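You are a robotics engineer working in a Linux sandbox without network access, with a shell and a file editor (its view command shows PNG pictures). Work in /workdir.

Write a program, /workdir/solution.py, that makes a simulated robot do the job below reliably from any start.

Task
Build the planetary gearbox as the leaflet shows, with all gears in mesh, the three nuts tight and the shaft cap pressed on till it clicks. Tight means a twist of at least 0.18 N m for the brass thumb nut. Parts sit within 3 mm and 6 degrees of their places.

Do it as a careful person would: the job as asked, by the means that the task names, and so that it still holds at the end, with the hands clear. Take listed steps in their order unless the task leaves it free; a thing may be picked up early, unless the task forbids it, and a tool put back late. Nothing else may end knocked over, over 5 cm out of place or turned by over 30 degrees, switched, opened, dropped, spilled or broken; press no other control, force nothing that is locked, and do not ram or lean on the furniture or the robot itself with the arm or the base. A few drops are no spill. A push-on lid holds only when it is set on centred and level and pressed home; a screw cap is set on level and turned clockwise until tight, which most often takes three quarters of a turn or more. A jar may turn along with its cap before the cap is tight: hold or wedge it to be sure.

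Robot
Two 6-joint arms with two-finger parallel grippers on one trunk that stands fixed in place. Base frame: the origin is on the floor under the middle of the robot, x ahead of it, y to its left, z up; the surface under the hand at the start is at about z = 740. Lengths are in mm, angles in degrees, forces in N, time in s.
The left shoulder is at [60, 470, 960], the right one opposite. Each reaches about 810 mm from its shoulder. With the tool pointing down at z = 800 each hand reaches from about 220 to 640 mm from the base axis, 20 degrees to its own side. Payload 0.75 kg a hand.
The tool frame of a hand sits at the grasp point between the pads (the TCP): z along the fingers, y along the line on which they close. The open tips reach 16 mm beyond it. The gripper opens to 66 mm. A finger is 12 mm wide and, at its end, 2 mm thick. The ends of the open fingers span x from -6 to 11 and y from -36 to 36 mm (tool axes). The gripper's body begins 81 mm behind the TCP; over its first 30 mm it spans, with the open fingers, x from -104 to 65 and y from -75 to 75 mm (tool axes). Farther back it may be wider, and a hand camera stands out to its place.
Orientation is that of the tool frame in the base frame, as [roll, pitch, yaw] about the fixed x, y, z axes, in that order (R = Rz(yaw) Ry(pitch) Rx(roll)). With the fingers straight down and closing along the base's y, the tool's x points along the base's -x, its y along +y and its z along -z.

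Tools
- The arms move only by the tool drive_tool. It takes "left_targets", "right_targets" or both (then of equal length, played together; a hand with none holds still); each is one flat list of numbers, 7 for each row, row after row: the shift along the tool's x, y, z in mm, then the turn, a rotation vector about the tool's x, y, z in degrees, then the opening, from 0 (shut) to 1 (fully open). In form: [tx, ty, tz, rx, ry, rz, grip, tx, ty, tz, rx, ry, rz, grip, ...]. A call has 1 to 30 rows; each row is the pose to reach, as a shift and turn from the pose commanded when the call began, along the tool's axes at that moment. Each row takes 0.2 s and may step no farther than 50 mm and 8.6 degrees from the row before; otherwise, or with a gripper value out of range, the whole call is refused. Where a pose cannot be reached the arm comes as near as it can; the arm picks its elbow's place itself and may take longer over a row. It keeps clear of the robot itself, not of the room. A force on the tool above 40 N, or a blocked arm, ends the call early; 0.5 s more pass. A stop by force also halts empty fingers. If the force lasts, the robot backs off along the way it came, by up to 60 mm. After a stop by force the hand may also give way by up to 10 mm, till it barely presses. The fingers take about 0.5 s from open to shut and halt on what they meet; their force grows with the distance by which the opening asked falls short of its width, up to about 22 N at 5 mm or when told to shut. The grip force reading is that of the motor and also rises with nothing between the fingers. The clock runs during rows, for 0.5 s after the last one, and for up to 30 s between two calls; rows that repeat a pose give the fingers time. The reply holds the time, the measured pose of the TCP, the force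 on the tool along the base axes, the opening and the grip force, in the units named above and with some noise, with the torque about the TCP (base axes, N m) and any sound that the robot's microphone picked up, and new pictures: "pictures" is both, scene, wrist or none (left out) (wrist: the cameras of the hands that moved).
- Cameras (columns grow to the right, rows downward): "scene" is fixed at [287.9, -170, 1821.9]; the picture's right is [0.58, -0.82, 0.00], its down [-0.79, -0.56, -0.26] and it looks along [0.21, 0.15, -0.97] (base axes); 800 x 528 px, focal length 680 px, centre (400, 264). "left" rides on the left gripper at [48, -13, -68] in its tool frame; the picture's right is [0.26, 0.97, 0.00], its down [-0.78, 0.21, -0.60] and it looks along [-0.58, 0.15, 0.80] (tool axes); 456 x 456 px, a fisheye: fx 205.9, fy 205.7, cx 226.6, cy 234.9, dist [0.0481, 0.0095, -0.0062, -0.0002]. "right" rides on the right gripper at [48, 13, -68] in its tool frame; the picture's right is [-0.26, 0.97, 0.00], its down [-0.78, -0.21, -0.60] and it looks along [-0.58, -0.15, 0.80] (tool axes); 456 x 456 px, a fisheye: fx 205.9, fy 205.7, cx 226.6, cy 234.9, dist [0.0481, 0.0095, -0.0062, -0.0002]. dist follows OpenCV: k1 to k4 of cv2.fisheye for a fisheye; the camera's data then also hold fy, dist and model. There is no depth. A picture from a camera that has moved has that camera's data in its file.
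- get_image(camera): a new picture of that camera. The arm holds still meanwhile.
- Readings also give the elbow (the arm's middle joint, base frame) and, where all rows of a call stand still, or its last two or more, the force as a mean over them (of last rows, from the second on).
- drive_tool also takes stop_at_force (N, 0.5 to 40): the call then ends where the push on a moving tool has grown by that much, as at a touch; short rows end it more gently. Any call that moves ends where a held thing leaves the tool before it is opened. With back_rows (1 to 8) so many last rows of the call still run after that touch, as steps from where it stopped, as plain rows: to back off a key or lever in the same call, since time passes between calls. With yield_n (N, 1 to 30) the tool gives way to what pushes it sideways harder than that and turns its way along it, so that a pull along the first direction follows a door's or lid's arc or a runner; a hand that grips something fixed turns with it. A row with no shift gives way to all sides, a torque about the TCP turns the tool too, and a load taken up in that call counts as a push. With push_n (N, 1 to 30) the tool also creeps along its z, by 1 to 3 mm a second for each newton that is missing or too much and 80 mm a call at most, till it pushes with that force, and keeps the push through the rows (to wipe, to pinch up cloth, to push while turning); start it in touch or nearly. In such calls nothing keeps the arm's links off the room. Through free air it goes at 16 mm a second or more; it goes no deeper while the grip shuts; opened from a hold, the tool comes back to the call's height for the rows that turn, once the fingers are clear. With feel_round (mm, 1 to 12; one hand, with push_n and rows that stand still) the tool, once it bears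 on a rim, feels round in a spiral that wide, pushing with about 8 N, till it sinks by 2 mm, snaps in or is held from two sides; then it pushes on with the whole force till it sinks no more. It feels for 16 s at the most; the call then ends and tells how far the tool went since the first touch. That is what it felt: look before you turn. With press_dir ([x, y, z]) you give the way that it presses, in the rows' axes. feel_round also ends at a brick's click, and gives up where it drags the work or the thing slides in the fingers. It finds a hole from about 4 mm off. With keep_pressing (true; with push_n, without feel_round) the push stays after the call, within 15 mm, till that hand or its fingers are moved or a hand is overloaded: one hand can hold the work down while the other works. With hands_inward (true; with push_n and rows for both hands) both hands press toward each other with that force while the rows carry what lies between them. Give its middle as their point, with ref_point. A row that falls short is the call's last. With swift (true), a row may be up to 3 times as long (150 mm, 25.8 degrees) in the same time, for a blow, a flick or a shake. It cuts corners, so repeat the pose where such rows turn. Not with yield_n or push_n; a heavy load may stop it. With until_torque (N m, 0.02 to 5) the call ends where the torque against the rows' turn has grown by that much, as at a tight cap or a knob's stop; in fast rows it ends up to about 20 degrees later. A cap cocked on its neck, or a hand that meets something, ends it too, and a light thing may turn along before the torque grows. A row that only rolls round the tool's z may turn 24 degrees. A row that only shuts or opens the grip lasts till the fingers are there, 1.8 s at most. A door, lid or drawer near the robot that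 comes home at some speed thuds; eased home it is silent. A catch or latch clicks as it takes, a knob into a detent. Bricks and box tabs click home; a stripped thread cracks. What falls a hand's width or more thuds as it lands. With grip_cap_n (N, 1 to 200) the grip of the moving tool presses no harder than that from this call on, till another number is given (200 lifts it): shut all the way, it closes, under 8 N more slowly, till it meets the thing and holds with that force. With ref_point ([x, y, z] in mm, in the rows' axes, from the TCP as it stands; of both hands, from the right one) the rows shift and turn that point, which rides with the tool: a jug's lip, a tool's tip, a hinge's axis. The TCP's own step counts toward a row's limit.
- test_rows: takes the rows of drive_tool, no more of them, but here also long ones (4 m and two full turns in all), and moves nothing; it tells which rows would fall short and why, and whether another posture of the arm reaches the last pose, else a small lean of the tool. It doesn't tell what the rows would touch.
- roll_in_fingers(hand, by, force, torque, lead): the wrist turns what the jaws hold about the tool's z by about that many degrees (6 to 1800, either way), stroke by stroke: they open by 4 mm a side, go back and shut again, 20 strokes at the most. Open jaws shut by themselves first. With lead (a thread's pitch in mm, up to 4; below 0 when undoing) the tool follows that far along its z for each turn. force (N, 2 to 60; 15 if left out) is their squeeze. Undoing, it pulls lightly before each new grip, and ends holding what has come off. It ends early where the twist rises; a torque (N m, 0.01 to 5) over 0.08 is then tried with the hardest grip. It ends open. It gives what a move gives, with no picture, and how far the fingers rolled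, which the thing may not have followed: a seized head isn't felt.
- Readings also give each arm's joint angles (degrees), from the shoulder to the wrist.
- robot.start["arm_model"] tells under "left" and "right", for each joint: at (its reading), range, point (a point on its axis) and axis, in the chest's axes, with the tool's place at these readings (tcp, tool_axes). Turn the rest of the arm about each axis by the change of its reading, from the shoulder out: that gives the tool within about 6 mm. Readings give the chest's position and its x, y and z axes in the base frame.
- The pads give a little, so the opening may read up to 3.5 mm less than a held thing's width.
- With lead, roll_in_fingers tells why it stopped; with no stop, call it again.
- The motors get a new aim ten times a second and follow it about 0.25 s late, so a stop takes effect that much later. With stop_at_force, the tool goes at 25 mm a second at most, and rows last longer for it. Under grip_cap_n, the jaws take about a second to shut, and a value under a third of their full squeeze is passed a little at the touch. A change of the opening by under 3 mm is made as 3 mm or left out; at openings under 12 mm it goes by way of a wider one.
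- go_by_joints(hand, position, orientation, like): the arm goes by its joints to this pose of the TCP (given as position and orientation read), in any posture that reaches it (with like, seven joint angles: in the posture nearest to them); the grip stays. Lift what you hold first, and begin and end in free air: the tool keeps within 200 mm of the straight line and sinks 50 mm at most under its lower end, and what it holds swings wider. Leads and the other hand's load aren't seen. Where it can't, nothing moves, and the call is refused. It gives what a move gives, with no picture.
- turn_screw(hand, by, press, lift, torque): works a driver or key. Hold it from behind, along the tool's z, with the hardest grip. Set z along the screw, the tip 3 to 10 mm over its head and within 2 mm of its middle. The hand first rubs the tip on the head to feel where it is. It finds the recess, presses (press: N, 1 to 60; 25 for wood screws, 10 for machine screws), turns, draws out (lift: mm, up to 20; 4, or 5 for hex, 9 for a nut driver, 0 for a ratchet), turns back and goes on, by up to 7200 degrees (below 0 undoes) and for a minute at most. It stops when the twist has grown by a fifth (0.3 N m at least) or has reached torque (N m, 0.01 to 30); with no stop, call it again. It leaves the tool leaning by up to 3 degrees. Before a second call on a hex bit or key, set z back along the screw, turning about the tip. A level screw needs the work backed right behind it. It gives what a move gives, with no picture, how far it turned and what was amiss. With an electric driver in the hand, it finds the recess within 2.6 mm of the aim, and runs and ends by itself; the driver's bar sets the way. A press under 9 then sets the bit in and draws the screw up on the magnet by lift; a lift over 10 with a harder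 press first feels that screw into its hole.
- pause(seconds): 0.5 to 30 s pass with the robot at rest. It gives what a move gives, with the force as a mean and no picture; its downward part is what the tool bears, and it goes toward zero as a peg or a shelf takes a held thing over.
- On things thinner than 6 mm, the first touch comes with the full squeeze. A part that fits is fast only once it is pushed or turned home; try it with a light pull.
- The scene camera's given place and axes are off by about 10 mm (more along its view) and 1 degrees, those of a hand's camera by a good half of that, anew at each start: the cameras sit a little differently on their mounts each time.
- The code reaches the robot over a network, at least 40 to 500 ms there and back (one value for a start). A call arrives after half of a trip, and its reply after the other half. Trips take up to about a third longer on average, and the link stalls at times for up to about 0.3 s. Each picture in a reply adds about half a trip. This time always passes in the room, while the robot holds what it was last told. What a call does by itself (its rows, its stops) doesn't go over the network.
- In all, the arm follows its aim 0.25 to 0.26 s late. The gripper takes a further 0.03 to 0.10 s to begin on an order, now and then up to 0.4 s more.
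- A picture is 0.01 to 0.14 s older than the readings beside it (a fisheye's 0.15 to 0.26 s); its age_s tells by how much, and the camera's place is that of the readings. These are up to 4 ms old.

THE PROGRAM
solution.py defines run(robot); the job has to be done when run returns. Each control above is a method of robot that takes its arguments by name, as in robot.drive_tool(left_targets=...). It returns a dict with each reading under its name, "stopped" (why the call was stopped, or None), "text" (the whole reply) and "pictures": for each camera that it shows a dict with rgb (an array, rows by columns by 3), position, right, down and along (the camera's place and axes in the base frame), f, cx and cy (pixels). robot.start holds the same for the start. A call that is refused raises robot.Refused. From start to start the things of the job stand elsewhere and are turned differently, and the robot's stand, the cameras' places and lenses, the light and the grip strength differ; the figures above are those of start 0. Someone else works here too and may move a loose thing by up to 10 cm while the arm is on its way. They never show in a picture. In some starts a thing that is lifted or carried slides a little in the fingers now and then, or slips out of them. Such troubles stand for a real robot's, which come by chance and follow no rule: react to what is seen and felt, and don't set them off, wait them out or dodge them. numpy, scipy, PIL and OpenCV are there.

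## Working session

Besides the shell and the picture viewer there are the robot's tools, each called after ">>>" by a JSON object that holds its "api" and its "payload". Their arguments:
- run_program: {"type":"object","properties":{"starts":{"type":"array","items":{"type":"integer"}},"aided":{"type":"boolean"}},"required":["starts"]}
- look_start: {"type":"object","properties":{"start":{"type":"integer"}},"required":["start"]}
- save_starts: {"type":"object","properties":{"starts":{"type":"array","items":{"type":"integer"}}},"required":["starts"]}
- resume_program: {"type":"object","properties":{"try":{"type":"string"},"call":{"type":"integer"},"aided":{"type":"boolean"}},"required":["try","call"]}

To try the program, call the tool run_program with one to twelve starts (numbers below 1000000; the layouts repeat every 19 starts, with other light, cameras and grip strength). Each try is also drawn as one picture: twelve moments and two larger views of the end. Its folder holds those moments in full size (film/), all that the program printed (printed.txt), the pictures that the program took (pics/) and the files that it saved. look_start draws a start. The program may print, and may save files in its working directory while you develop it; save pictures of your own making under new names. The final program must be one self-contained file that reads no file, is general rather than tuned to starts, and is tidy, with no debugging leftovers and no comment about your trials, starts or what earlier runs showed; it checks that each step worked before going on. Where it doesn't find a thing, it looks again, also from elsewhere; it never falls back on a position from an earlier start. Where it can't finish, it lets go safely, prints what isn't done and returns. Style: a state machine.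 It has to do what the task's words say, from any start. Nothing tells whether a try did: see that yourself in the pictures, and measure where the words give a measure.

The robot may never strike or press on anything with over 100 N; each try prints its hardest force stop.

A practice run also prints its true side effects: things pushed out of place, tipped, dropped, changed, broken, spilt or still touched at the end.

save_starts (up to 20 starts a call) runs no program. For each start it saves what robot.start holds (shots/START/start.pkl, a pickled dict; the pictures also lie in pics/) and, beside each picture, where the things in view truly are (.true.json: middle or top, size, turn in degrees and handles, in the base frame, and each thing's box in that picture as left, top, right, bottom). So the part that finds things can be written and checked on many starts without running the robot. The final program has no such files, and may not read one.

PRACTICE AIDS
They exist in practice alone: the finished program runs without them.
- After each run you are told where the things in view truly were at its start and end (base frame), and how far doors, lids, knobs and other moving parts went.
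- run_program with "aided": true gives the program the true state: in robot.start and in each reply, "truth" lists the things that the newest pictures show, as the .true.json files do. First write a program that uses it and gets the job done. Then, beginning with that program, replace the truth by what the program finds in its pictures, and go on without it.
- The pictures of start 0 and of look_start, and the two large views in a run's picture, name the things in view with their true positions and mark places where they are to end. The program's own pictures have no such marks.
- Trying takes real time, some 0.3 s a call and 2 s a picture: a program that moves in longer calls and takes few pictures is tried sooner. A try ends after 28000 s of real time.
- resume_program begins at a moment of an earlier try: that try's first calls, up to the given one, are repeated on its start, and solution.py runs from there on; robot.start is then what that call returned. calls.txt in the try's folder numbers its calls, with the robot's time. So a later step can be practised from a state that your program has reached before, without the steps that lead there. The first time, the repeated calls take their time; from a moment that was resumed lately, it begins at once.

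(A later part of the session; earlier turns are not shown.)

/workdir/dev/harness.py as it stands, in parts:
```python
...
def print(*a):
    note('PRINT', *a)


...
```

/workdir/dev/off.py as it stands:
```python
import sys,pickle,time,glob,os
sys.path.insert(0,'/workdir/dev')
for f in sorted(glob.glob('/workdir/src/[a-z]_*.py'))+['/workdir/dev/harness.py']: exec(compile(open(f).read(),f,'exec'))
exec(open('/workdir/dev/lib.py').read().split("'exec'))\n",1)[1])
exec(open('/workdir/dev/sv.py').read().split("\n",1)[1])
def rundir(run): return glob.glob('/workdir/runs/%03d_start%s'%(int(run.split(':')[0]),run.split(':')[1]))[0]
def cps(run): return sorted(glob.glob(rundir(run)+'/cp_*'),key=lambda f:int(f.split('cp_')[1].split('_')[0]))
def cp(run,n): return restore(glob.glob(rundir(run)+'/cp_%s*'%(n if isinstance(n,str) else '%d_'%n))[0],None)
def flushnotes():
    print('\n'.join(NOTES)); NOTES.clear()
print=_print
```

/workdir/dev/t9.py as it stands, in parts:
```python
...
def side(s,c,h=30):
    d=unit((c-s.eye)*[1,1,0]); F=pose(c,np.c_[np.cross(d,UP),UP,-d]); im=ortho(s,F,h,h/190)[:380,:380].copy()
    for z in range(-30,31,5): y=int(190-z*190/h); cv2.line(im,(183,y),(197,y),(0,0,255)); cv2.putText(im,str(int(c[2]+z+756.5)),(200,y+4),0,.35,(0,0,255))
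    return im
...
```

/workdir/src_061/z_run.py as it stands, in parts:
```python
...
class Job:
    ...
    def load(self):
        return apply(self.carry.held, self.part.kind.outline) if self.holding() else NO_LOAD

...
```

>>> {"api": "run_program", "payload": {"starts": [1000,1001,1002,1003,1004,1005,1006,1007,1008,1009,1010,1011], "aided": false}}

```text
start 1000: the program ran to its end; ended at 3376 s after 1366 calls; force stops 0; side effects: none; picture: runs/061_start1000/film.png
truly, at the start (base frame, mm): steel dowel middle [430.0, 150.0, 763.0], turned -90.0 degrees; planet gear middle [464.0, 412.0, 755.0], turned -93.0 degrees; steel dowel middle [488.0, 150.0, 763.0], turned -90.0 degrees; planet gear middle [357.0, 110.0, 747.0], turned 97.0 degrees; steel dowel middle [546.0, 150.0, 763.0], turned -90.0 degrees; planet gear middle [376.0, 188.0, 752.0], turned 115.0 degrees; blue bearing middle [510.0, 400.0, 757.0], turned -90.0 degrees; blue bearing middle [510.0, 340.0, 757.0], turned -90.0 degrees; blue bearing middle [510.0, 280.0, 757.0], turned -90.0 degrees; blue bearing middle [510.0, 220.0, 757.0], turned -90.0 degrees; sun gear middle [640.0, 210.0, 780.0], turned -90.0 degrees; ring gear middle [644.0, 410.0, 758.0], turned 162.0 degrees; three-armed cover middle [601.0, -320.0, 761.0], turned -90.0 degrees; hand crank middle [635.0, -159.0, 765.0], turned -90.0 degrees; brass thumb nut middle [371.0, -248.0, 747.0], turned -90.0 degrees; brass thumb nut middle [435.0, -205.0, 758.0], turned -90.0 degrees
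truly, at the end (base frame, mm): steel dowel middle [507.0, -22.0, 775.0], turned 176.0 degrees; planet gear middle [506.0, -22.0, 778.0], turned 151.0 degrees; planet gear middle [562.0, 7.0, 778.0], turned 69.0 degrees; steel dowel middle [562.0, 6.0, 775.0], turned 145.0 degrees; planet gear middle [509.0, 40.0, 778.0], turned -171.0 degrees; sun gear middle [526.0, 8.0, 792.0], turned -107.0 degrees; ring gear middle [526.0, 8.0, 778.0], turned 98.0 degrees; three-armed cover middle [507.0, 9.0, 797.0], turned -93.0 degrees; hand crank middle [507.0, 3.0, 820.0], turned -166.0 degrees; brass thumb nut middle [451.0, 12.0, 809.0], turned 133.0 degrees; brass thumb nut middle [567.0, 71.0, 809.0], turned -112.0 degrees; brass thumb nut middle [560.0, -59.0, 809.0], turned -99.0 degrees; shaft cap middle [526.0, 8.0, 822.0], turned -43.0 degrees
['1366 == report 18 right t 3375.4'] 0 setbacks calls 1366 real 5747 cpu 114

start 1001: the program ran to its end; ended at 2937 s after 1366 calls; force stops 0; side effects: none; picture: runs/061_start1001/film.png
truly, at the start (base frame, mm): steel dowel middle [430.0, 150.0, 763.0], turned -90.0 degrees; planet gear middle [440.0, 395.0, 759.0], turned -90.0 degrees; steel dowel middle [488.0, 150.0, 763.0], turned -90.0 degrees; planet gear middle [416.0, 194.0, 755.0], turned -178.0 degrees; steel dowel middle [546.0, 150.0, 763.0], turned -90.0 degrees; planet gear middle [333.0, 193.0, 747.0], turned 142.0 degrees; blue bearing middle [510.0, 400.0, 757.0], turned -90.0 degrees; blue bearing middle [510.0, 340.0, 757.0], turned -90.0 degrees; blue bearing middle [510.0, 280.0, 757.0], turned -90.0 degrees; blue bearing middle [510.0, 220.0, 757.0], turned -90.0 degrees; sun gear middle [640.0, 210.0, 780.0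], turned -90.0 degrees; ring gear middle [657.0, 318.0, 758.0], turned 80.0 degrees; three-armed cover middle [601.0, -320.0, 761.0], turned -90.0 degrees; hand crank middle [635.0, -159.0, 765.0], turned -90.0 degrees; brass thumb nut middle [435.0, -140.0, 758.0], turned -90.0 degrees; brass thumb nut middle [435.0, -205.0, 758.0], turned -90.0 degrees
truly, at the end (base frame, mm): steel dowel middle [490.0, -19.0, 775.0], turned -89.0 degrees; planet gear middle [502.0, 42.0, 778.0], turned -27.0 degrees; steel dowel middle [503.0, 42.0, 775.0], turned 179.0 degrees; planet gear middle [490.0, -20.0, 778.0], turned -86.0 degrees; steel dowel middle [549.0, 1.0, 775.0], turned 169.0 degrees; planet gear middle [550.0, 2.0, 778.0], turned 53.0 degrees; sun gear middle [514.0, 8.0, 792.0], turned -105.0 degrees; ring gear middle [514.0, 8.0, 778.0], turned 54.0 degrees; three-armed cover middle [495.0, 12.0, 797.0], turned -101.0 degrees; hand crank middle [495.0, 3.0, 820.0], turned -165.0 degrees; brass thumb nut middle [564.0, 64.0, 809.0], turned -110.0 degrees; brass thumb nut middle [441.0, 23.0, 809.0], turned -87.0 degrees; brass thumb nut middle [538.0, -63.0, 809.0], turned -157.0 degrees; shaft cap middle [513.0, 8.0, 822.0], turned 26.0 degrees
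['1366 == report 18 right t 2937.3'] 1 setbacks calls 1366 real 5688 cpu 142

start 1002: the program ran to its end; ended at 2994 s after 1425 calls; force stops 0; side effects: none; picture: runs/061_start1002/film.png
truly, at the start (base frame, mm): steel dowel middle [430.0, 250.0, 763.0], turned -90.0 degrees; planet gear middle [440.0, 495.0, 759.0], turned -90.0 degrees; steel dowel middle [488.0, 250.0, 763.0], turned -90.0 degrees; planet gear middle [377.0, 209.0, 753.0], turned 177.0 degrees; steel dowel middle [682.0, 151.0, 763.0], turned 29.0 degrees; planet gear middle [379.0, 290.0, 753.0], turned 138.0 degrees; blue bearing middle [510.0, 500.0, 757.0], turned -90.0 degrees; blue bearing middle [510.0, 440.0, 757.0], turned -90.0 degrees; blue bearing middle [510.0, 380.0, 757.0], turned -90.0 degrees; blue bearing middle [510.0, 320.0, 757.0], turned -90.0 degrees; sun gear middle [640.0, 310.0, 780.0], turned -90.0 degrees; ring gear middle [697.0, 431.0, 757.0], turned -23.0 degrees; three-armed cover middle [601.0, -220.0, 761.0], turned -90.0 degrees; hand crank middle [635.0, -58.0, 765.0], turned -90.0 degrees; brass thumb nut middle [367.0, -144.0, 747.0], turned 171.0 degrees; brass thumb nut middle [432.0, -145.0, 755.0], turned 80.0 degrees
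truly, at the end (base frame, mm): steel dowel middle [500.0, 86.0, 775.0], turned -147.0 degrees; planet gear middle [499.0, 86.0, 778.0], turned -150.0 degrees; steel dowel middle [553.0, 117.0, 775.0], turned -123.0 degrees; planet gear middle [554.0, 117.0, 778.0], turned -28.0 degrees; steel dowel middle [499.0, 148.0, 775.0], turned -66.0 degrees; planet gear middle [499.0, 149.0, 778.0], turned -147.0 degrees; sun gear middle [518.0, 117.0, 792.0], turned -123.0 degrees; ring gear middle [517.0, 117.0, 778.0], turned -93.0 degrees; three-armed cover middle [528.0, 101.0, 797.0], turned 31.0 degrees; hand crank middle [527.0, 100.0, 820.0], turned -62.0 degrees; brass thumb nut middle [555.0, 182.0, 809.0], turned -149.0 degrees; brass thumb nut middle [443.0, 116.0, 809.0], turned 49.0 degrees; brass thumb nut middle [556.0, 52.0, 809.0], turned 115.0 degrees; shaft cap middle [518.0, 117.0, 822.0], turned 129.0 degrees; gearbox base middle [518.0, 117.0, 779.0], turned -90.0 degrees; gearbox kit board middle [545.0, 111.0, 752.0], turned -90.0 degrees
['1425 == report 18 left t 2993.6'] 1 setbacks calls 1425 real 5563 cpu 150

start 1003: the program ran to its end; ended at 2933 s after 1214 calls; force stops 0; side effects: none; picture: runs/061_start1003/film.png
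truly, at the start (base frame, mm): steel dowel middle [430.0, 150.0, 763.0], turned -90.0 degrees; planet gear middle [440.0, 395.0, 759.0], turned -90.0 degrees; steel dowel middle [488.0, 150.0, 763.0], turned -90.0 degrees; planet gear middle [457.0, 218.0, 755.0], turned 172.0 degrees; steel dowel middle [546.0, 150.0, 763.0], turned -90.0 degrees; planet gear middle [376.0, 167.0, 753.0], turned -141.0 degrees; blue bearing middle [510.0, 400.0, 757.0], turned -90.0 degrees; blue bearing middle [510.0, 340.0, 757.0], turned -90.0 degrees; blue bearing middle [510.0, 280.0, 757.0], turned -90.0 degrees; blue bearing middle [510.0, 220.0, 757.0], turned -90.0 degrees; sun gear middle [640.0, 210.0, 780.0], turned -90.0 degrees; ring gear middle [703.0, 341.0, 757.0], turned 154.0 degrees; three-armed cover middle [601.0, -320.0, 761.0], turned -90.0 degrees; hand crank middle [635.0, -159.0, 765.0], turned -90.0 degrees; brass thumb nut middle [435.0, -140.0, 758.0], turned -90.0 degrees; brass thumb nut middle [376.0, -247.0, 749.0], turned -163.0 degrees
truly, at the end (base frame, mm): steel dowel middle [502.0, -19.0, 775.0], turned -152.0 degrees; planet gear middle [502.0, -19.0, 778.0], turned -49.0 degrees; steel dowel middle [505.0, 43.0, 775.0], turned -124.0 degrees; planet gear middle [505.0, 43.0, 778.0], turned 172.0 degrees; steel dowel middle [557.0, 10.0, 775.0], turned -104.0 degrees; planet gear middle [557.0, 10.0, 778.0], turned -7.0 degrees; sun gear middle [521.0, 12.0, 792.0], turned -107.0 degrees; ring gear middle [520.0, 12.0, 778.0], turned 112.0 degrees; three-armed cover middle [529.0, -5.0, 797.0], turned 27.0 degrees; hand crank middle [535.0, -2.0, 820.0], turned -47.0 degrees; brass thumb nut middle [563.0, 74.0, 809.0], turned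 -104.0 degrees; brass thumb nut middle [447.0, 15.0, 809.0], turned 67.0 degrees; brass thumb nut middle [556.0, -55.0, 809.0], turned -53.0 degrees; shaft cap middle [521.0, 12.0, 822.0], turned 112.0 degrees
['1214 == report 18 right t 2932.4'] 0 setbacks calls 1214 real 5621 cpu 118

start 1004: the program ran to its end; ended at 4022 s after 1807 calls; force stops 0; side effects: none; picture: runs/061_start1004/film.png
truly, at the start (base frame, mm): steel dowel middle [430.0, 250.0, 763.0], turned -90.0 degrees; planet gear middle [440.0, 495.0, 759.0], turned -90.0 degrees; steel dowel middle [488.0, 250.0, 763.0], turned -90.0 degrees; planet gear middle [440.0, 420.0, 759.0], turned -90.0 degrees; steel dowel middle [668.0, 149.0, 763.0], turned -88.0 degrees; planet gear middle [362.0, 239.0, 747.0], turned -6.0 degrees; blue bearing middle [510.0, 440.0, 757.0], turned -90.0 degrees; blue bearing middle [510.0, 380.0, 757.0], turned -90.0 degrees; blue bearing middle [510.0, 320.0, 757.0], turned -90.0 degrees; sun gear middle [640.0, 310.0, 780.0], turned -90.0 degrees; ring gear middle [646.0, 430.0, 760.0], turned 25.0 degrees; three-armed cover middle [601.0, -220.0, 761.0], turned -90.0 degrees; hand crank middle [635.0, -58.0, 765.0], turned -90.0 degrees; brass thumb nut middle [435.0, -40.0, 758.0], turned -90.0 degrees; brass thumb nut middle [435.0, -105.0, 758.0], turned -90.0 degrees; brass thumb nut middle [367.0, -201.0, 747.0], turned 107.0 degrees
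truly, at the end (base frame, mm): steel dowel middle [477.0, 85.0, 775.0], turned -91.0 degrees; planet gear middle [477.0, 86.0, 778.0], turned -164.0 degrees; steel dowel middle [490.0, 146.0, 775.0], turned 165.0 degrees; planet gear middle [491.0, 147.0, 778.0], turned -121.0 degrees; steel dowel middle [536.0, 104.0, 775.0], turned -127.0 degrees; planet gear middle [537.0, 103.0, 778.0], turned -85.0 degrees; sun gear middle [502.0, 112.0, 792.0], turned -134.0 degrees; ring gear middle [501.0, 111.0, 778.0], turned 0.0 degrees; three-armed cover middle [508.0, 94.0, 797.0], turned 18.0 degrees; hand crank middle [515.0, 126.0, 820.0], turned 46.0 degrees; brass thumb nut middle [428.0, 128.0, 809.0], turned -88.0 degrees; brass thumb nut middle [552.0, 167.0, 809.0], turned -112.0 degrees; brass thumb nut middle [524.0, 40.0, 809.0], turned 99.0 degrees; shaft cap middle [502.0, 112.0, 822.0], turned -152.0 degrees; gearbox base middle [501.0, 112.0, 779.0], turned -103.0 degrees; gearbox kit board middle [544.0, 111.0, 752.0], turned -90.0 degrees
['1807 == report 18 left t 4021.5'] 5 setbacks calls 1807 real 7517 cpu 177

start 1005: the program ran to its end; ended at 2582 s after 1302 calls; force stops 0; side effects: none; picture: runs/061_start1005/film.png
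truly, at the start (base frame, mm): steel dowel middle [430.0, 150.0, 763.0], turned -90.0 degrees; planet gear middle [339.0, 178.0, 747.0], turned 131.0 degrees; steel dowel middle [488.0, 150.0, 763.0], turned -90.0 degrees; planet gear middle [440.0, 320.0, 759.0], turned -90.0 degrees; steel dowel middle [546.0, 150.0, 763.0], turned -90.0 degrees; planet gear middle [436.0, 194.0, 755.0], turned -38.0 degrees; blue bearing middle [510.0, 400.0, 757.0], turned -90.0 degrees; blue bearing middle [510.0, 340.0, 757.0], turned -90.0 degrees; blue bearing middle [510.0, 280.0, 757.0], turned -90.0 degrees; blue bearing middle [510.0, 220.0, 757.0], turned -90.0 degrees; sun gear middle [640.0, 210.0, 780.0], turned -90.0 degrees; ring gear middle [698.0, 342.0, 757.0], turned -170.0 degrees; three-armed cover middle [601.0, -320.0, 761.0], turned -90.0 degrees; hand crank middle [683.0, -89.0, 765.0], turned -92.0 degrees; brass thumb nut middle [377.0, -249.0, 751.0], turned 26.0 degrees; brass thumb nut middle [435.0, -205.0, 758.0], turned -90.0 degrees
truly, at the end (base frame, mm): steel dowel middle [493.0, -10.0, 775.0], turned -96.0 degrees; planet gear middle [489.0, 53.0, 778.0], turned 179.0 degrees; steel dowel middle [488.0, 52.0, 775.0], turned -117.0 degrees; planet gear middle [492.0, -10.0, 778.0], turned -42.0 degrees; steel dowel middle [544.0, 25.0, 775.0], turned -161.0 degrees; planet gear middle [545.0, 25.0, 778.0], turned -82.0 degrees; sun gear middle [509.0, 23.0, 792.0], turned -102.0 degrees; ring gear middle [509.0, 23.0, 778.0], turned 165.0 degrees; three-armed cover middle [519.0, 7.0, 797.0], turned 35.0 degrees; hand crank middle [491.0, 17.0, 820.0], turned -161.0 degrees; brass thumb nut middle [434.0, 17.0, 809.0], turned -101.0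 degrees; brass thumb nut middle [541.0, 90.0, 809.0], turned -65.0 degrees; brass thumb nut middle [551.0, -39.0, 809.0], turned -165.0 degrees; shaft cap middle [509.0, 23.0, 822.0], turned 137.0 degrees
['1302 == report 18 right t 2582.0'] 0 setbacks calls 1302 real 4225 cpu 148

start 1006: the program ran to its end; ended at 2457 s after 1230 calls; force stops 0; side effects: none; picture: runs/061_start1006/film.png
truly, at the start (base frame, mm): steel dowel middle [430.0, 150.0, 763.0], turned -90.0 degrees; planet gear middle [336.0, 163.0, 747.0], turned 88.0 degrees; planet gear middle [440.0, 320.0, 759.0], turned -90.0 degrees; steel dowel middle [546.0, 150.0, 763.0], turned -90.0 degrees; planet gear middle [440.0, 245.0, 759.0], turned -90.0 degrees; blue bearing middle [510.0, 400.0, 757.0], turned -90.0 degrees; blue bearing middle [510.0, 340.0, 757.0], turned -90.0 degrees; blue bearing middle [510.0, 280.0, 757.0], turned -90.0 degrees; blue bearing middle [510.0, 220.0, 757.0], turned -90.0 degrees; sun gear middle [640.0, 210.0, 780.0], turned -90.0 degrees; ring gear middle [701.0, 361.0, 756.0], turned -8.0 degrees; three-armed cover middle [601.0, -320.0, 761.0], turned -90.0 degrees; hand crank middle [701.0, -109.0, 765.0], turned -92.0 degrees; brass thumb nut middle [435.0, -140.0, 758.0], turned -90.0 degrees; brass thumb nut middle [435.0, -205.0, 758.0], turned -90.0 degrees; brass thumb nut middle [377.0, -281.0, 751.0], turned 71.0 degrees
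truly, at the end (base frame, mm): steel dowel middle [499.0, -21.0, 775.0], turned -90.0 degrees; planet gear middle [500.0, 42.0, 778.0], turned 142.0 degrees; steel dowel middle [499.0, 42.0, 775.0], turned -81.0 degrees; planet gear middle [499.0, -21.0, 778.0], turned -37.0 degrees; steel dowel middle [553.0, 11.0, 775.0], turned -164.0 degrees; planet gear middle [553.0, 11.0, 778.0], turned -138.0 degrees; sun gear middle [517.0, 11.0, 792.0], turned -113.0 degrees; ring gear middle [518.0, 10.0, 778.0], turned -30.0 degrees; three-armed cover middle [499.0, 10.0, 797.0], turned -90.0 degrees; hand crank middle [525.0, 28.0, 820.0], turned 66.0 degrees; brass thumb nut middle [554.0, 76.0, 809.0], turned -113.0 degrees; brass thumb nut middle [442.0, 10.0, 809.0], turned -96.0 degrees; brass thumb nut middle [555.0, -54.0, 809.0], turned -83.0 degrees; shaft cap middle [517.0, 11.0, 822.0], turned 120.0 degrees
['1230 == report 18 right t 2457.1'] 0 setbacks calls 1230 real 3998 cpu 126

start 1007: the program ran to its end; ended at 2735 s after 1320 calls; force stops 0; side effects: none; picture: runs/061_start1007/film.png
truly, at the start (base frame, mm): steel dowel middle [430.0, 150.0, 763.0], turned -90.0 degrees; planet gear middle [440.0, 395.0, 759.0], turned -90.0 degrees; steel dowel middle [488.0, 150.0, 763.0], turned -90.0 degrees; planet gear middle [445.0, 207.0, 755.0], turned -16.0 degrees; steel dowel middle [546.0, 150.0, 763.0], turned -90.0 degrees; planet gear middle [376.0, 145.0, 753.0], turned 53.0 degrees; blue bearing middle [510.0, 400.0, 757.0], turned -90.0 degrees; blue bearing middle [510.0, 340.0, 757.0], turned -90.0 degrees; blue bearing middle [510.0, 280.0, 757.0], turned -90.0 degrees; blue bearing middle [510.0,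 220.0, 757.0], turned -90.0 degrees; sun gear middle [640.0, 210.0, 780.0], turned -90.0 degrees; ring gear middle [645.0, 360.0, 760.0], turned 148.0 degrees; three-armed cover middle [601.0, -320.0, 761.0], turned -90.0 degrees; hand crank middle [686.0, -87.0, 765.0], turned 92.0 degrees; brass thumb nut middle [435.0, -140.0, 758.0], turned -90.0 degrees; brass thumb nut middle [435.0, -205.0, 758.0], turned -90.0 degrees
truly, at the end (base frame, mm): steel dowel middle [498.0, -14.0, 775.0], turned -148.0 degrees; planet gear middle [498.0, -14.0, 778.0], turned -44.0 degrees; steel dowel middle [492.0, 48.0, 775.0], turned 126.0 degrees; planet gear middle [491.0, 48.0, 778.0], turned 15.0 degrees; steel dowel middle [548.0, 23.0, 775.0], turned 170.0 degrees; planet gear middle [548.0, 23.0, 778.0], turned 35.0 degrees; sun gear middle [512.0, 19.0, 792.0], turned -93.0 degrees; ring gear middle [513.0, 19.0, 778.0], turned 93.0 degrees; three-armed cover middle [493.0, 17.0, 797.0], turned -85.0 degrees; hand crank middle [496.0, 10.0, 820.0], turned -151.0 degrees; brass thumb nut middle [544.0, 87.0, 809.0], turned -55.0 degrees; brass thumb nut middle [438.0, 12.0, 809.0], turned -97.0 degrees; brass thumb nut middle [556.0, -42.0, 809.0], turned 79.0 degrees; shaft cap middle [512.0, 19.0, 824.0], turned 162.0 degrees
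['1320 == report 18 right t 2735.3'] 4 setbacks calls 1320 real 5039 cpu 139

start 1008: the program ran to its end; ended at 3285 s after 1492 calls; force stops 0; side effects: none; picture: runs/061_start1008/film.png
truly, at the start (base frame, mm): steel dowel middle [480.0, 150.0, 763.0], turned -90.0 degrees; planet gear middle [490.0, 395.0, 759.0], turned -90.0 degrees; steel dowel middle [538.0, 150.0, 763.0], turned -90.0 degrees; planet gear middle [490.0, 320.0, 759.0], turned -90.0 degrees; steel dowel middle [596.0, 150.0, 763.0], turned -90.0 degrees; planet gear middle [416.0, 164.0, 751.0], turned -126.0 degrees; blue bearing middle [560.0, 400.0, 757.0], turned -90.0 degrees; blue bearing middle [560.0, 340.0, 757.0], turned -90.0 degrees; blue bearing middle [560.0, 280.0, 757.0], turned -90.0 degrees; blue bearing middle [560.0, 220.0, 757.0], turned -90.0 degrees; sun gear middle [690.0, 210.0, 780.0], turned -90.0 degrees; ring gear middle [753.0, 345.0, 757.0], turned -35.0 degrees; three-armed cover middle [651.0, -320.0, 761.0], turned -90.0 degrees; hand crank middle [685.0, -159.0, 765.0], turned -90.0 degrees; brass thumb nut middle [485.0, -140.0, 758.0], turned -90.0 degrees; brass thumb nut middle [485.0, -205.0, 758.0], turned -90.0 degrees
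truly, at the end (base frame, mm): steel dowel middle [541.0, -22.0, 775.0], turned -2.0 degrees; planet gear middle [541.0, -22.0, 778.0], turned 163.0 degrees; steel dowel middle [545.0, 40.0, 775.0], turned -158.0 degrees; planet gear middle [545.0, 40.0, 778.0], turned -99.0 degrees; steel dowel middle [597.0, 5.0, 775.0], turned -132.0 degrees; planet gear middle [597.0, 6.0, 778.0], turned -18.0 degrees; sun gear middle [561.0, 8.0, 792.0], turned -99.0 degrees; ring gear middle [561.0, 8.0, 778.0], turned -85.0 degrees; three-armed cover middle [542.0, 9.0, 797.0], turned -94.0 degrees; hand crank middle [576.0, -4.0, 820.0], turned -39.0 degrees; brass thumb nut middle [604.0, 70.0, 809.0], turned -114.0 degrees; brass thumb nut middle [487.0, 14.0, 809.0], turned -78.0 degrees; brass thumb nut middle [594.0, -59.0, 809.0], turned -56.0 degrees; shaft cap middle [561.0, 8.0, 822.0], turned 133.0 degrees
['1492 == report 18 right t 3285.2'] 3 setbacks calls 1492 real 5228 cpu 166

start 1009: the program ran to its end; ended at 2859 s after 1293 calls; force stops 0; side effects: none; picture: runs/061_start1009/film.png
truly, at the start (base frame, mm): steel dowel middle [430.0, 150.0, 763.0], turned -90.0 degrees; planet gear middle [440.0, 395.0, 759.0], turned -90.0 degrees; steel dowel middle [488.0, 150.0, 763.0], turned -90.0 degrees; planet gear middle [440.0, 320.0, 759.0], turned -90.0 degrees; steel dowel middle [546.0, 150.0, 763.0], turned -90.0 degrees; planet gear middle [333.0, 127.0, 747.0], turned -137.0 degrees; blue bearing middle [510.0, 400.0, 757.0], turned -90.0 degrees; blue bearing middle [510.0, 340.0, 757.0], turned -90.0 degrees; blue bearing middle [510.0, 280.0, 757.0], turned -90.0 degrees; blue bearing middle [510.0, 220.0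, 757.0], turned -90.0 degrees; sun gear middle [640.0, 210.0, 780.0], turned -90.0 degrees; ring gear middle [712.0, 366.0, 755.0], turned 27.0 degrees; three-armed cover middle [601.0, -320.0, 761.0], turned -90.0 degrees; hand crank middle [681.0, -61.0, 765.0], turned -88.0 degrees; brass thumb nut middle [435.0, -140.0, 758.0], turned -90.0 degrees; brass thumb nut middle [435.0, -205.0, 758.0], turned -90.0 degrees
truly, at the end (base frame, mm): steel dowel middle [499.0, -16.0, 775.0], turned 159.0 degrees; planet gear middle [498.0, -16.0, 778.0], turned -24.0 degrees; planet gear middle [505.0, 46.0, 778.0], turned -87.0 degrees; steel dowel middle [555.0, 10.0, 775.0], turned -171.0 degrees; planet gear middle [555.0, 9.0, 778.0], turned 135.0 degrees; sun gear middle [519.0, 13.0, 792.0], turned -118.0 degrees; ring gear middle [520.0, 13.0, 778.0], turned -16.0 degrees; three-armed cover middle [500.0, 15.0, 797.0], turned -95.0 degrees; hand crank middle [528.0, 30.0, 820.0], turned 61.0 degrees; brass thumb nut middle [563.0, 75.0, 809.0], turned -114.0 degrees; brass thumb nut middle [445.0, 20.0, 809.0], turned -90.0 degrees; brass thumb nut middle [551.0, -55.0, 809.0], turned 30.0 degrees; shaft cap middle [519.0, 13.0, 822.0], turned 30.0 degrees
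['1293 == report 18 right t 2858.6'] 0 setbacks calls 1293 real 5651 cpu 142

start 1010: the program ran to its end; ended at 2984 s after 1521 calls; force stops 0; side effects: none; picture: runs/061_start1010/film.png
truly, at the start (base frame, mm): steel dowel middle [430.0, 150.0, 763.0], turned -90.0 degrees; planet gear middle [440.0, 395.0, 759.0], turned -90.0 degrees; steel dowel middle [488.0, 150.0, 763.0], turned -90.0 degrees; planet gear middle [335.0, 147.0, 747.0], turned -75.0 degrees; steel dowel middle [546.0, 150.0, 763.0], turned -90.0 degrees; planet gear middle [456.0, 281.0, 755.0], turned -14.0 degrees; blue bearing middle [510.0, 400.0, 757.0], turned -90.0 degrees; blue bearing middle [510.0, 340.0, 757.0], turned -90.0 degrees; blue bearing middle [510.0, 280.0, 757.0], turned -90.0 degrees; blue bearing middle [510.0, 220.0, 757.0], turned -90.0 degrees; sun gear middle [640.0, 210.0, 780.0], turned -90.0 degrees; ring gear middle [657.0, 432.0, 755.0], turned 92.0 degrees; three-armed cover middle [601.0, -320.0, 761.0], turned -90.0 degrees; hand crank middle [635.0, -159.0, 765.0], turned -90.0 degrees; brass thumb nut middle [435.0, -140.0, 758.0], turned -90.0 degrees; brass thumb nut middle [435.0, -205.0, 758.0], turned -90.0 degrees
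truly, at the end (base frame, mm): steel dowel middle [504.0, -17.0, 775.0], turned 161.0 degrees; planet gear middle [503.0, -17.0, 778.0], turned -34.0 degrees; steel dowel middle [508.0, 45.0, 775.0], turned -180.0 degrees; planet gear middle [560.0, 10.0, 778.0], turned -176.0 degrees; steel dowel middle [560.0, 10.0, 775.0], turned -85.0 degrees; planet gear middle [508.0, 45.0, 778.0], turned -15.0 degrees; sun gear middle [523.0, 12.0, 792.0], turned -104.0 degrees; ring gear middle [524.0, 12.0, 778.0], turned 48.0 degrees; three-armed cover middle [504.0, 13.0, 797.0], turned -93.0 degrees; hand crank middle [505.0, 7.0, 820.0], turned -164.0 degrees; brass thumb nut middle [565.0, 75.0, 809.0], turned -108.0 degrees; brass thumb nut middle [449.0, 17.0, 809.0], turned -97.0 degrees; brass thumb nut middle [557.0, -54.0, 809.0], turned 84.0 degrees; shaft cap middle [523.0, 12.0, 822.0], turned -171.0 degrees
['1521 == report 18 right t 2984.0'] 9 setbacks calls 1521 real 4771 cpu 148

start 1011: the program ran to its end; ended at 3195 s after 1408 calls; force stops 0; side effects: none; picture: runs/061_start1011/film.png
truly, at the start (base frame, mm): planet gear middle [490.0, 395.0, 759.0], turned -90.0 degrees; planet gear middle [384.0, 209.0, 747.0], turned -25.0 degrees; steel dowel middle [596.0, 150.0, 763.0], turned -90.0 degrees; planet gear middle [504.0, 201.0, 755.0], turned -144.0 degrees; blue bearing middle [560.0, 400.0, 757.0], turned -90.0 degrees; blue bearing middle [560.0, 340.0, 757.0], turned -90.0 degrees; blue bearing middle [560.0, 280.0, 757.0], turned -90.0 degrees; blue bearing middle [560.0, 220.0, 757.0], turned -90.0 degrees; sun gear middle [690.0, 210.0, 780.0], turned -90.0 degrees; ring gear middle [701.0, 370.0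, 759.0], turned 32.0 degrees; three-armed cover middle [651.0, -320.0, 761.0], turned -90.0 degrees; hand crank middle [685.0, -159.0, 765.0], turned -90.0 degrees; brass thumb nut middle [485.0, -140.0, 758.0], turned -90.0 degrees; brass thumb nut middle [485.0, -205.0, 758.0], turned -90.0 degrees; brass thumb nut middle [404.0, -344.0, 747.0], turned -1.0 degrees; shaft cap middle [522.0, -407.0, 755.0], turned 125.0 degrees
truly, at the end (base frame, mm): steel dowel middle [543.0, -20.0, 775.0], turned 149.0 degrees; planet gear middle [543.0, -20.0, 778.0], turned -131.0 degrees; steel dowel middle [545.0, 42.0, 775.0], turned 122.0 degrees; planet gear middle [545.0, 42.0, 778.0], turned 29.0 degrees; steel dowel middle [598.0, 9.0, 775.0], turned -61.0 degrees; planet gear middle [598.0, 10.0, 778.0], turned 153.0 degrees; sun gear middle [562.0, 10.0, 792.0], turned -104.0 degrees; ring gear middle [561.0, 12.0, 778.0], turned -7.0 degrees; three-armed cover middle [543.0, 10.0, 797.0], turned -92.0 degrees; hand crank middle [576.0, -3.0, 820.0], turned -43.0 degrees; brass thumb nut middle [602.0, 74.0, 809.0], turned -82.0 degrees; brass thumb nut middle [487.0, 12.0, 809.0], turned -73.0 degrees; brass thumb nut middle [598.0, -56.0, 809.0], turned 145.0 degrees; shaft cap middle [562.0, 10.0, 822.0], turned 111.0 degrees
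['1408 == report 18 right t 3194.5'] 1 setbacks calls 1408 real 5892 cpu 147
```

```bash
cd /workdir && for d in runs/061_start*; do echo "== $d"; grep -e '!!' -e 'PRINT Un' -e 'PRINT Not' -e 'PRINT The' -e Traceback $d/notes.txt | cut -c1-110; done
```

```text
== runs/061_start1000
1366 PRINT The gearbox is built.
== runs/061_start1001
1263 !! it does not sit right
1366 PRINT Unsure: nut 2 was not felt to reach 0.18 N m
1366 PRINT Unsure: nut 3 was not felt to reach 0.18 N m
1366 PRINT The gearbox is built.
== runs/061_start1002
1353 !! the base is not where it was
1425 PRINT The gearbox is built.
== runs/061_start1003
1214 PRINT The gearbox is built.
== runs/061_start1004
 359 !! its edges do not show clearly
 472 !! it does not go in
 594 !! it does not sit right
 765 !! it does not go in
1343 !! it is not above its seat
1807 PRINT The gearbox is built.
== runs/061_start1005
1302 PRINT The gearbox is built.
== runs/061_start1006
1230 PRINT The gearbox is built.
== runs/061_start1007
 606 !! stopped in row 1 (left hand): the held thing left the tool
 632 !! the base is not where it was
 633 !! stopped in row 7 (left hand): the held thing left the tool
 654 !! the base is not where it was
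1320 PRINT The gearbox is built.
== runs/061_start1008
 366 !! stopped in row 7 (left hand): the held thing left the tool
 689 !! stopped in row 3 (right hand): the held thing left the tool
1180 !! the hand does not swing evenly about it
1492 PRINT The gearbox is built.
== runs/061_start1009
1293 PRINT Unsure: nut 2 was not felt to reach 0.18 N m
1293 PRINT The gearbox is built.
== runs/061_start1010
 181 !! stopped in row 4 (left hand): the held thing left the tool
 484 !! it does not sit right
 602 !! it does not sit right
1366 !! the base is not where it was
1372 !! it is not above its seat
1373 !! it has shifted in the fingers
1373 !! it cannot be seated as it is held
1424 !! it does not go in
1433 !! it had to be laid down once more
1521 PRINT The gearbox is built.
== runs/061_start1011
 655 !! it is not above its seat
1408 PRINT The gearbox is built.
```

```bash
cd /workdir; cat > dev/tw.py <<'EOF'
import sys,re,glob,numpy as np
for d in sorted(glob.glob('/workdir/runs/%s_start*'%sys.argv[1])):
    if len(sys.argv)>2 and d.split('start')[1] not in sys.argv[2:]: continue
    tw=[];gaps=[]
    for l in open(d+'/notes.txt'):
        if ' strokes ' in l: side=l.split()[2]
        if ' stroke ' in l:
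            m=re.sub(r'\[[^\]]*\]','',l).split()
            tw.append(float(m[3])); gaps.append(float(m[2]))
        if ' tightened ' in l:
            slow=np.array(l[l.index('[')+1:l.index(']')].split(),float); n=len(slow)
            q=np.array(tw[:len(tw)-n]); f=np.median(q) if len(q) else 0
            print(d.split('start')[1],side[0],l.split()[2:4],'nq',len(q),'fr %.2f'%f,'gap %.1f'%np.median(gaps),'last quick',np.round(100*(q[-3:]-f)).astype(int),'slow',*np.round(100*(slow-f)).astype(int))
            if l.split()[3]=='True' or n>=20: tw=[];gaps=[]
EOF
python3 dev/tw.py 061
```

```text
1000 l ['True', 'True'] nq 51 fr 0.06 gap 24.4 last quick [ 2 -3 37] slow 32 23 16 19 23 20 18 28
1000 l ['True', 'True'] nq 52 fr 0.07 gap 24.4 last quick [ 5 13 10] slow 12 31 24 11 31 22 25 31
1000 r ['True', 'True'] nq 52 fr 0.07 gap 24.4 last quick [ 5 12 27] slow 19 26 22 21 18 16 20 24
1001 l ['True', 'True'] nq 52 fr 0.08 gap 25.0 last quick [ 4  3 13] slow 12 13 16 20 14 16 16 16 22
1001 l ['True', 'False'] nq 65 fr 0.07 gap 24.6 last quick [10  7  4] slow 2 10 12 11 10 16 11 10 7 4 4 7 5 -1 0 12 5 -1 -2 -5
1001 r ['True', 'False'] nq 52 fr 0.07 gap 24.6 last quick [ 1 12 17] slow 11 17 14 14 13 18 13 14 3 8 10 13 11 12 12 12 10 14 14 17
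1002 l ['True', 'True'] nq 57 fr 0.08 gap 24.7 last quick [ 1 -1  7] slow 1 11 5 8 12 11 12 19 9 21
1002 l ['True', 'True'] nq 52 fr 0.07 gap 24.6 last quick [ 4  6 14] slow 9 30 14 13 10 16 23 14
1002 r ['True', 'True'] nq 97 fr 0.07 gap 24.5 last quick [ 9 10  4] slow 9 11 8 18 16 14 16 24
1003 l ['True', 'True'] nq 52 fr 0.10 gap 24.7 last quick [ 5  6 18] slow 14 16 20 18 28 22 24 22
1003 l ['True', 'True'] nq 57 fr 0.06 gap 24.4 last quick [0 6 2] slow 20 17 0 0 6 5 7 0 6 3 11 17 12 11 21
1003 r ['True', 'True'] nq 52 fr 0.07 gap 24.7 last quick [ 1 16 18] slow 22 20 21 22 19 20 20 15
1004 l ['True', 'True'] nq 53 fr 0.06 gap 24.5 last quick [ 7 11  6] slow 6 15 14 11 19 18 24 16
1004 l ['True', 'True'] nq 53 fr 0.07 gap 24.5 last quick [19  6  2] slow 2 6 10 13 2 16 27 19
1004 r ['True', 'False'] nq 110 fr 0.08 gap 24.5 last quick [ 5  6 13] slow 27 15 12 9 0 12 10 14 4 8 6 7 14
1004 r ['True', 'True'] nq 110 fr 0.08 gap 24.5 last quick [ 5  6 13] slow 27 15 12 9 0 12 10 14 4 8 6 7 14 20
1005 l ['True', 'True'] nq 52 fr 0.08 gap 24.6 last quick [-2 15 13] slow 24 1 9 12 8 6 2 6 13 7 13 1 11 1 21
1005 r ['True', 'True'] nq 53 fr 0.06 gap 24.6 last quick [ 5  6 15] slow 25 24 30 28 24 25 30 27
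1005 r ['True', 'True'] nq 52 fr 0.04 gap 24.6 last quick [-3  2 29] slow 20 28 12 15 16 16 18 19
1006 l ['True', 'True'] nq 52 fr 0.07 gap 24.5 last quick [-2 14 28] slow 24 24 14 18 20 12 20 8
1006 r ['True', 'True'] nq 53 fr 0.08 gap 24.5 last quick [ 3 14 24] slow 13 7 10 24 18 23 21 24
1006 r ['True', 'True'] nq 53 fr 0.05 gap 24.5 last quick [ 2 19 14] slow 21 15 10 23 20 24 25 32
1007 l ['True', 'True'] nq 52 fr 0.10 gap 24.5 last quick [-1 12 16] slow 4 15 5 4 8 7 16 7 16 18 4 18
1007 l ['True', 'True'] nq 51 fr 0.06 gap 24.5 last quick [ 1 11 19] slow 21 24 14 24 6 13 11 6
1007 r ['True', 'True'] nq 52 fr 0.05 gap 24.5 last quick [ 0  2 22] slow 16 18 17 12 16 14 22 21
1008 l ['True', 'True'] nq 65 fr 0.09 gap 24.6 last quick [ 2 18 11] slow 28 18 24 16 23 29 23 24
1008 r ['True', 'True'] nq 52 fr 0.09 gap 24.6 last quick [ 0  2 21] slow 22 13 10 16 19 19 22 30
1008 r ['True', 'True'] nq 68 fr 0.06 gap 24.6 last quick [10 14  9] slow 17 23 31 19 25 32 20 26
1009 l ['True', 'True'] nq 52 fr 0.07 gap 24.7 last quick [ 0 15 28] slow 17 21 24 24 15 17 18 10
1009 l ['True', 'False'] nq 59 fr 0.05 gap 24.7 last quick [9 7 7] slow 6 0 4 7 7 4 5 3 6 7 3 -2 2 5 11 12 8 12 20 8
1009 r ['True', 'True'] nq 53 fr 0.07 gap 24.7 last quick [ 1 18 10] slow 21 19 15 21 17 12 13 14
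1010 l ['True', 'True'] nq 52 fr 0.08 gap 24.4 last quick [-1  7 36] slow 29 35 27 36 27 27 27 28
1010 r ['True', 'True'] nq 53 fr 0.05 gap 24.4 last quick [ 6 13 15] slow 16 18 20 26 16 24 32 29
1010 r ['True', 'True'] nq 52 fr 0.09 gap 24.4 last quick [ 1  2 34] slow 31 20 22 27 20 8 11 15
1011 l ['True', 'True'] nq 76 fr 0.07 gap 24.5 last quick [10  6 13] slow 11 10 11 11 8 14 14 23 22
1011 l ['True', 'True'] nq 52 fr 0.06 gap 24.5 last quick [ 7 12 16] slow 11 13 12 4 21 15 14 32
1011 r ['True', 'True'] nq 65 fr 0.09 gap 24.5 last quick [-1 14 11] slow 17 18 19 25 21 22 20 14
```

View /workdir/runs/061_start1004/film.png

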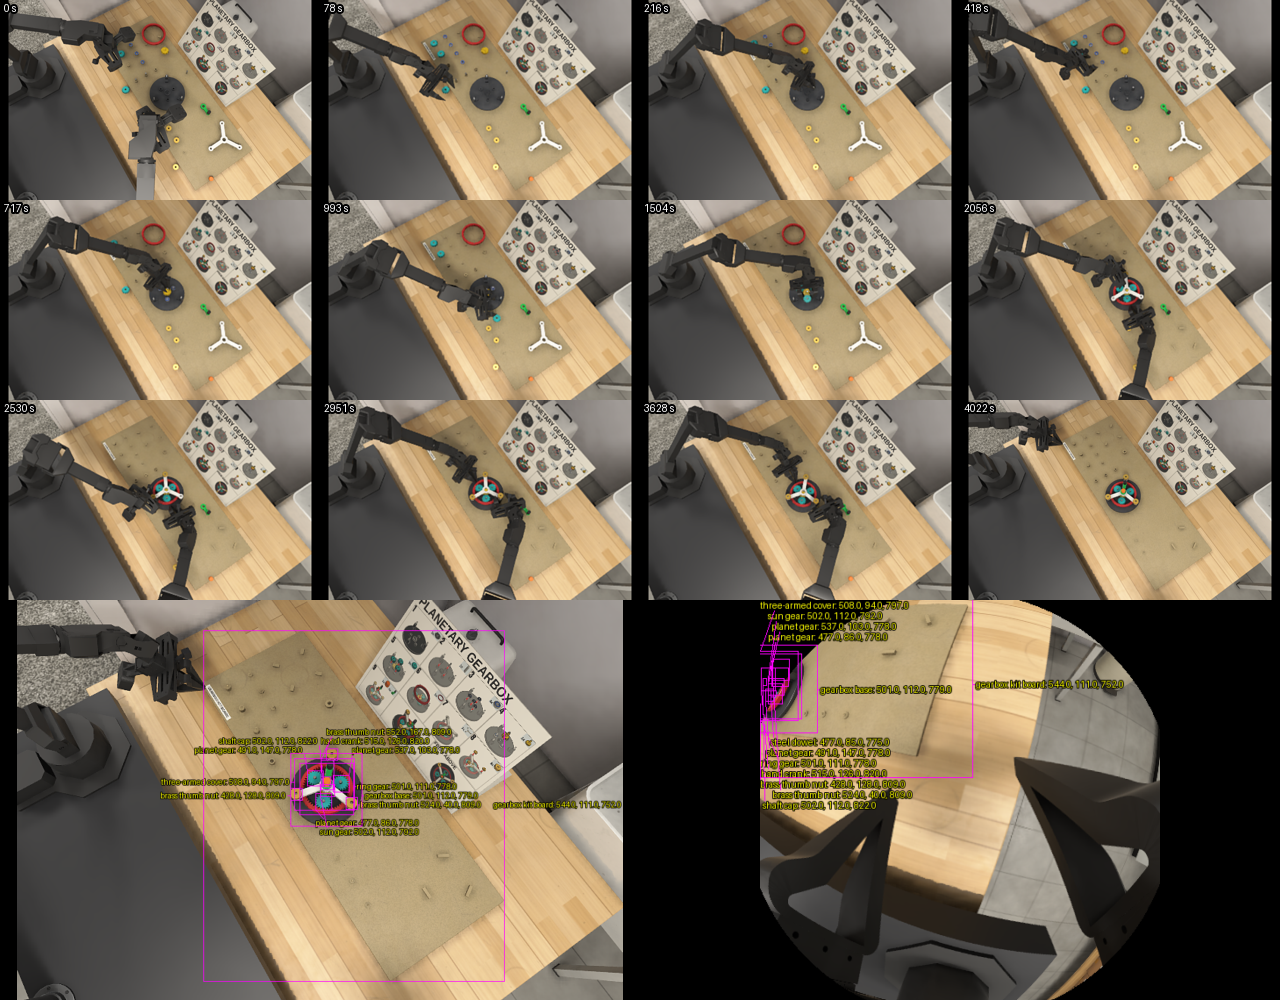

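```bash
cd /workdir/dev && cat tn.py ev.py; python3 - <<'EOF'
from ev import *
L=load('58:74')
e=[e for e in L if e['kind']=='shot'][-5]
print(str(e['truth'])[:1500])
EOF
python3 tw.py 058; python3 tw.py 057
```

```text
from ev import *
import re,sys
def nut_tracks(run):
    L=load(run); N=open(rundir(run)+'/notes.txt').read().split('\n')
    T=[(int(l.split()[0]),int(l.split()[3])) for l in N if '== tighten' in l]
    A={int(l.split()[3]):int(l.split()[0]) for l in N if '== advance' in l}
    tw=[(int(l.split()[0]),float(l.split(']')[2].split()[1]),float(l.split(']')[2].split()[0])) for l in N if ' stroke [' in l]
    rows={e['n']:len(e['k'].get('left_targets',e['k'].get('right_targets',[])))//7 for e in L if e['kind']=='call'}
    out={}
    for step in (13,14,15):
        ts=[n for n,s in T if s==step]
        if not ts: continue
        lo,hi=ts[0],A.get(step,99999)+8
        tr=[]
        for e in L:
            if e['kind']=='shot' and lo<e['n']<=hi:
                th=things(e) if not isinstance(e['truth'],(list,dict)) else (e['truth']['things'] if isinstance(e['truth'],dict) else e['truth'])
                cov=[t for t in th if 'cover' in t['name']]; sun=[t for t in th if 'sun' in t['name']]
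                if not cov or not sun: continue
                c=np.array(sun[0]['centre'][:2]); ang=(60,180,300)[step-13]+wrap(cov[0]['yaw']+90,120)
                nuts=[t for t in th if 'nut' in t['name'] and t['centre'][2]>800 and abs(wrap(heading(np.array(t['centre'][:2])-c)-ang,360))<40]
                if nuts: tr.append((e['n'],nuts[0]['yaw']-cov[0]['yaw'],nuts[0]['centre'][2],cov[0]['yaw'],c))
        out[step]=tr,[(n,t,g,rows[n]) for n,t,g in tw if lo<n<=hi]
    return out
if __name__=='__main__':
  for run in sys.argv[1:]:
    for step,(tr,tw) in nut_tracks(run).items():
        if not tr: continue
        print(run,step,'base turned',tr[-1][3]-tr[0][3],'moved',(tr[-1][4]-tr[0][4]))
        s=''
        for a,b in zip(tr,tr[1:]):
            k=[x for x in tw if a[0]<x[0]<=b[0]]
            if not k: continue
            d=(a[1]-b[1]+20)%360-20
            if d>85 and k[-1][1]<.2 and b[2]>809: s+='%d '%d; continue
            s+='| %d° z%d %s'%(d,b[2],' '.join(('%d' if x[3]<20 else 's%d')%round(100*x[1]) for x in k))+' '
        print('   ',s)
from off import *
def things(sh):
    t=sh.e['truth']; return t['things'] if isinstance(t,dict) else t
def events(runs,kinds):
    for run in runs:
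        L=[e for e in load(run) if e['kind']=='shot']
        N=open(rundir(run)+'/notes.txt').read().split('\n')
        C={int(c.split('cp_')[1].split('_')[0]):c for c in cps(run) if 'locate' in c}
        for l in N:
            if ' measured ' in l:
                n=int(l.split()[0]); c=max(k for k in C if k<n)
                step=int([x for x in N if x.startswith('%4d == locate'%c)][-1].split()[3])
                if SEATS[step].kind in kinds:
                    yield run,n,restore(C[c],None),[as_shot(e) for e in L if c<e['n']<=n][-3:],[as_shot(e) for e in L if n<e['n']<=n+22]
def truth_of(run,shots,kind,place):
    c=[t for sh in shots for t in things(sh) if any(k in t['name'] and v is kind for k,v in NAMES.items())]
    c=[t for t in c if length((t['centre']-origin(run)-place)[:2])<25]
    return c[-1] if c else None
R50=['50:%d'%s for s in (0,1,2,3,4,5,7,8,11,14,15,16)]
[{'name': 'steel dowel', 'centre': [501.0, -25.0, 775.0], 'size': [8.0, 8.0, 30.0], 'yaw': -108.0, 'tilt': 0, 'foot_top_z': [760.0, 790.0]}, {'name': 'planet gear', 'centre': [500.0, 37.0, 778.0], 'size': [40.0, 39.0, 14.0], 'yaw': 177.0, 'tilt': 0, 'foot_top_z': [771.0, 785.0]}, {'name': 'steel dowel', 'centre': [499.0, 37.0, 775.0], 'size': [8.0, 8.0, 30.0], 'yaw': -94.0, 'tilt': 0, 'foot_top_z': [760.0, 790.0]}, {'name': 'planet gear', 'centre': [500.0, -24.0, 778.0], 'size': [40.0, 39.0, 14.0], 'yaw': -44.0, 'tilt': 0, 'foot_top_z': [771.0, 785.0]}, {'name': 'steel dowel', 'centre': [554.0, 8.0, 775.0], 'size': [8.0, 8.0, 30.0], 'yaw': -92.0, 'tilt': 0, 'foot_top_z': [760.0, 790.0]}, {'name': 'planet gear', 'centre': [554.0, 8.0, 778.0], 'size': [40.0, 39.0, 14.0], 'yaw': -100.0, 'tilt': 0, 'foot_top_z': [771.0, 785.0]}, {'name': 'blue bearing', 'centre': [499.0, 37.0, 775.0], 'size': [22.0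, 22.0, 7.0], 'yaw': -103.0, 'tilt': 0, 'foot_top_z': [772.0, 779.0]}, {'name': 'blue bearing', 'centre': [554.0, 8.0, 775.0], 'size': [22.0, 22.0, 7.0], 'yaw': -83.0, 'tilt': 0, 'foot_top_z': [772.0, 779.0]}, {'name': 'blue bearing', 'centre': [518.0, 7.0, 767.0], 'size': [22.0, 22.0, 7.0], 'yaw': -80.0, 'tilt': 0, 'foot_top_z': [763.0, 770.0]}, {'name': 'sun gear', 'centre': [517.0, 6.0, 792.0], 'size': [40.0, 39.0, 61.0], 'yaw': -86.0, 'tilt': 1, 'foot_top_z': [761.0, 823.0]}, {'name': 'ring gear', 'centre': [517.0, 8.0, 778.0], 'size': [128.0, 128.0, 14.0], 'yaw': 170.0, 'tilt': 0, 
100 l ['True', 'True'] nq 52 fr 0.06 gap 24.7 last quick [-6 12 23] slow 17 20 23 24 34 23 30 27
102 r ['True', 'True'] nq 85 fr 0.06 gap 24.4 last quick [10 11  3] slow 16 5 11 11 13 10 17 18 12 14 23 25
103 l ['True', 'True'] nq 52 fr 0.06 gap 24.7 last quick [-1 15 15] slow 26 29 28 32 32 31 34 34
106 r ['True', 'True'] nq 85 fr 0.08 gap 24.6 last quick [ 3  6 32] slow 26 28 34 34 24 21 20 21
109 l ['True', 'False'] nq 56 fr 0.10 gap 24.4 last quick [21 16 19] slow 21 16 19 16 15 8 13 9 8 -2 6 7 1 7 7 -2 14 13 9 10
111 l ['True', 'True'] nq 52 fr 0.08 gap 24.8 last quick [-3 14 13] slow 7 10 13 16 17 19 16 20 23
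113 r ['True', 'True'] nq 51 fr 0.06 gap 24.6 last quick [ 2  0 22] slow 18 14 15 11 17 20 19 24
44 r ['True', 'True'] nq 52 fr 0.08 gap 24.6 last quick [-1  1 25] slow 21 16 18 20 27 34 37 38
74 l ['True', 'False'] nq 57 fr 0.07 gap 24.6 last quick [24 17 21] slow -5 1 21 13 16 17 8 12 11 8 5 0 2 -1 9 0 10 10 12 2
95 r ['True', 'True'] nq 52 fr 0.08 gap 24.6 last quick [-2 17 18] slow 22 19 18 16 13 -5 12 13
96 l ['True', 'True'] nq 64 fr 0.09 gap 24.5 last quick [ 5  5 16] slow 12 18 18 20 20 15 20 20
99 l ['True', 'True'] nq 83 fr 0.08 gap 24.8 last quick [ 1  6 12] slow 3 10 17 8 13 9 4 21 15 17 21 19Traceback (most recent call last):
  File "/workdir/dev/tw.py", line 11, in <module>
    slow=np.array(l[l.index('[')+1:l.index(']')].split(),float); n=len(slow)
                    ~~~~~~~^^^^^
ValueError: substring not found
```

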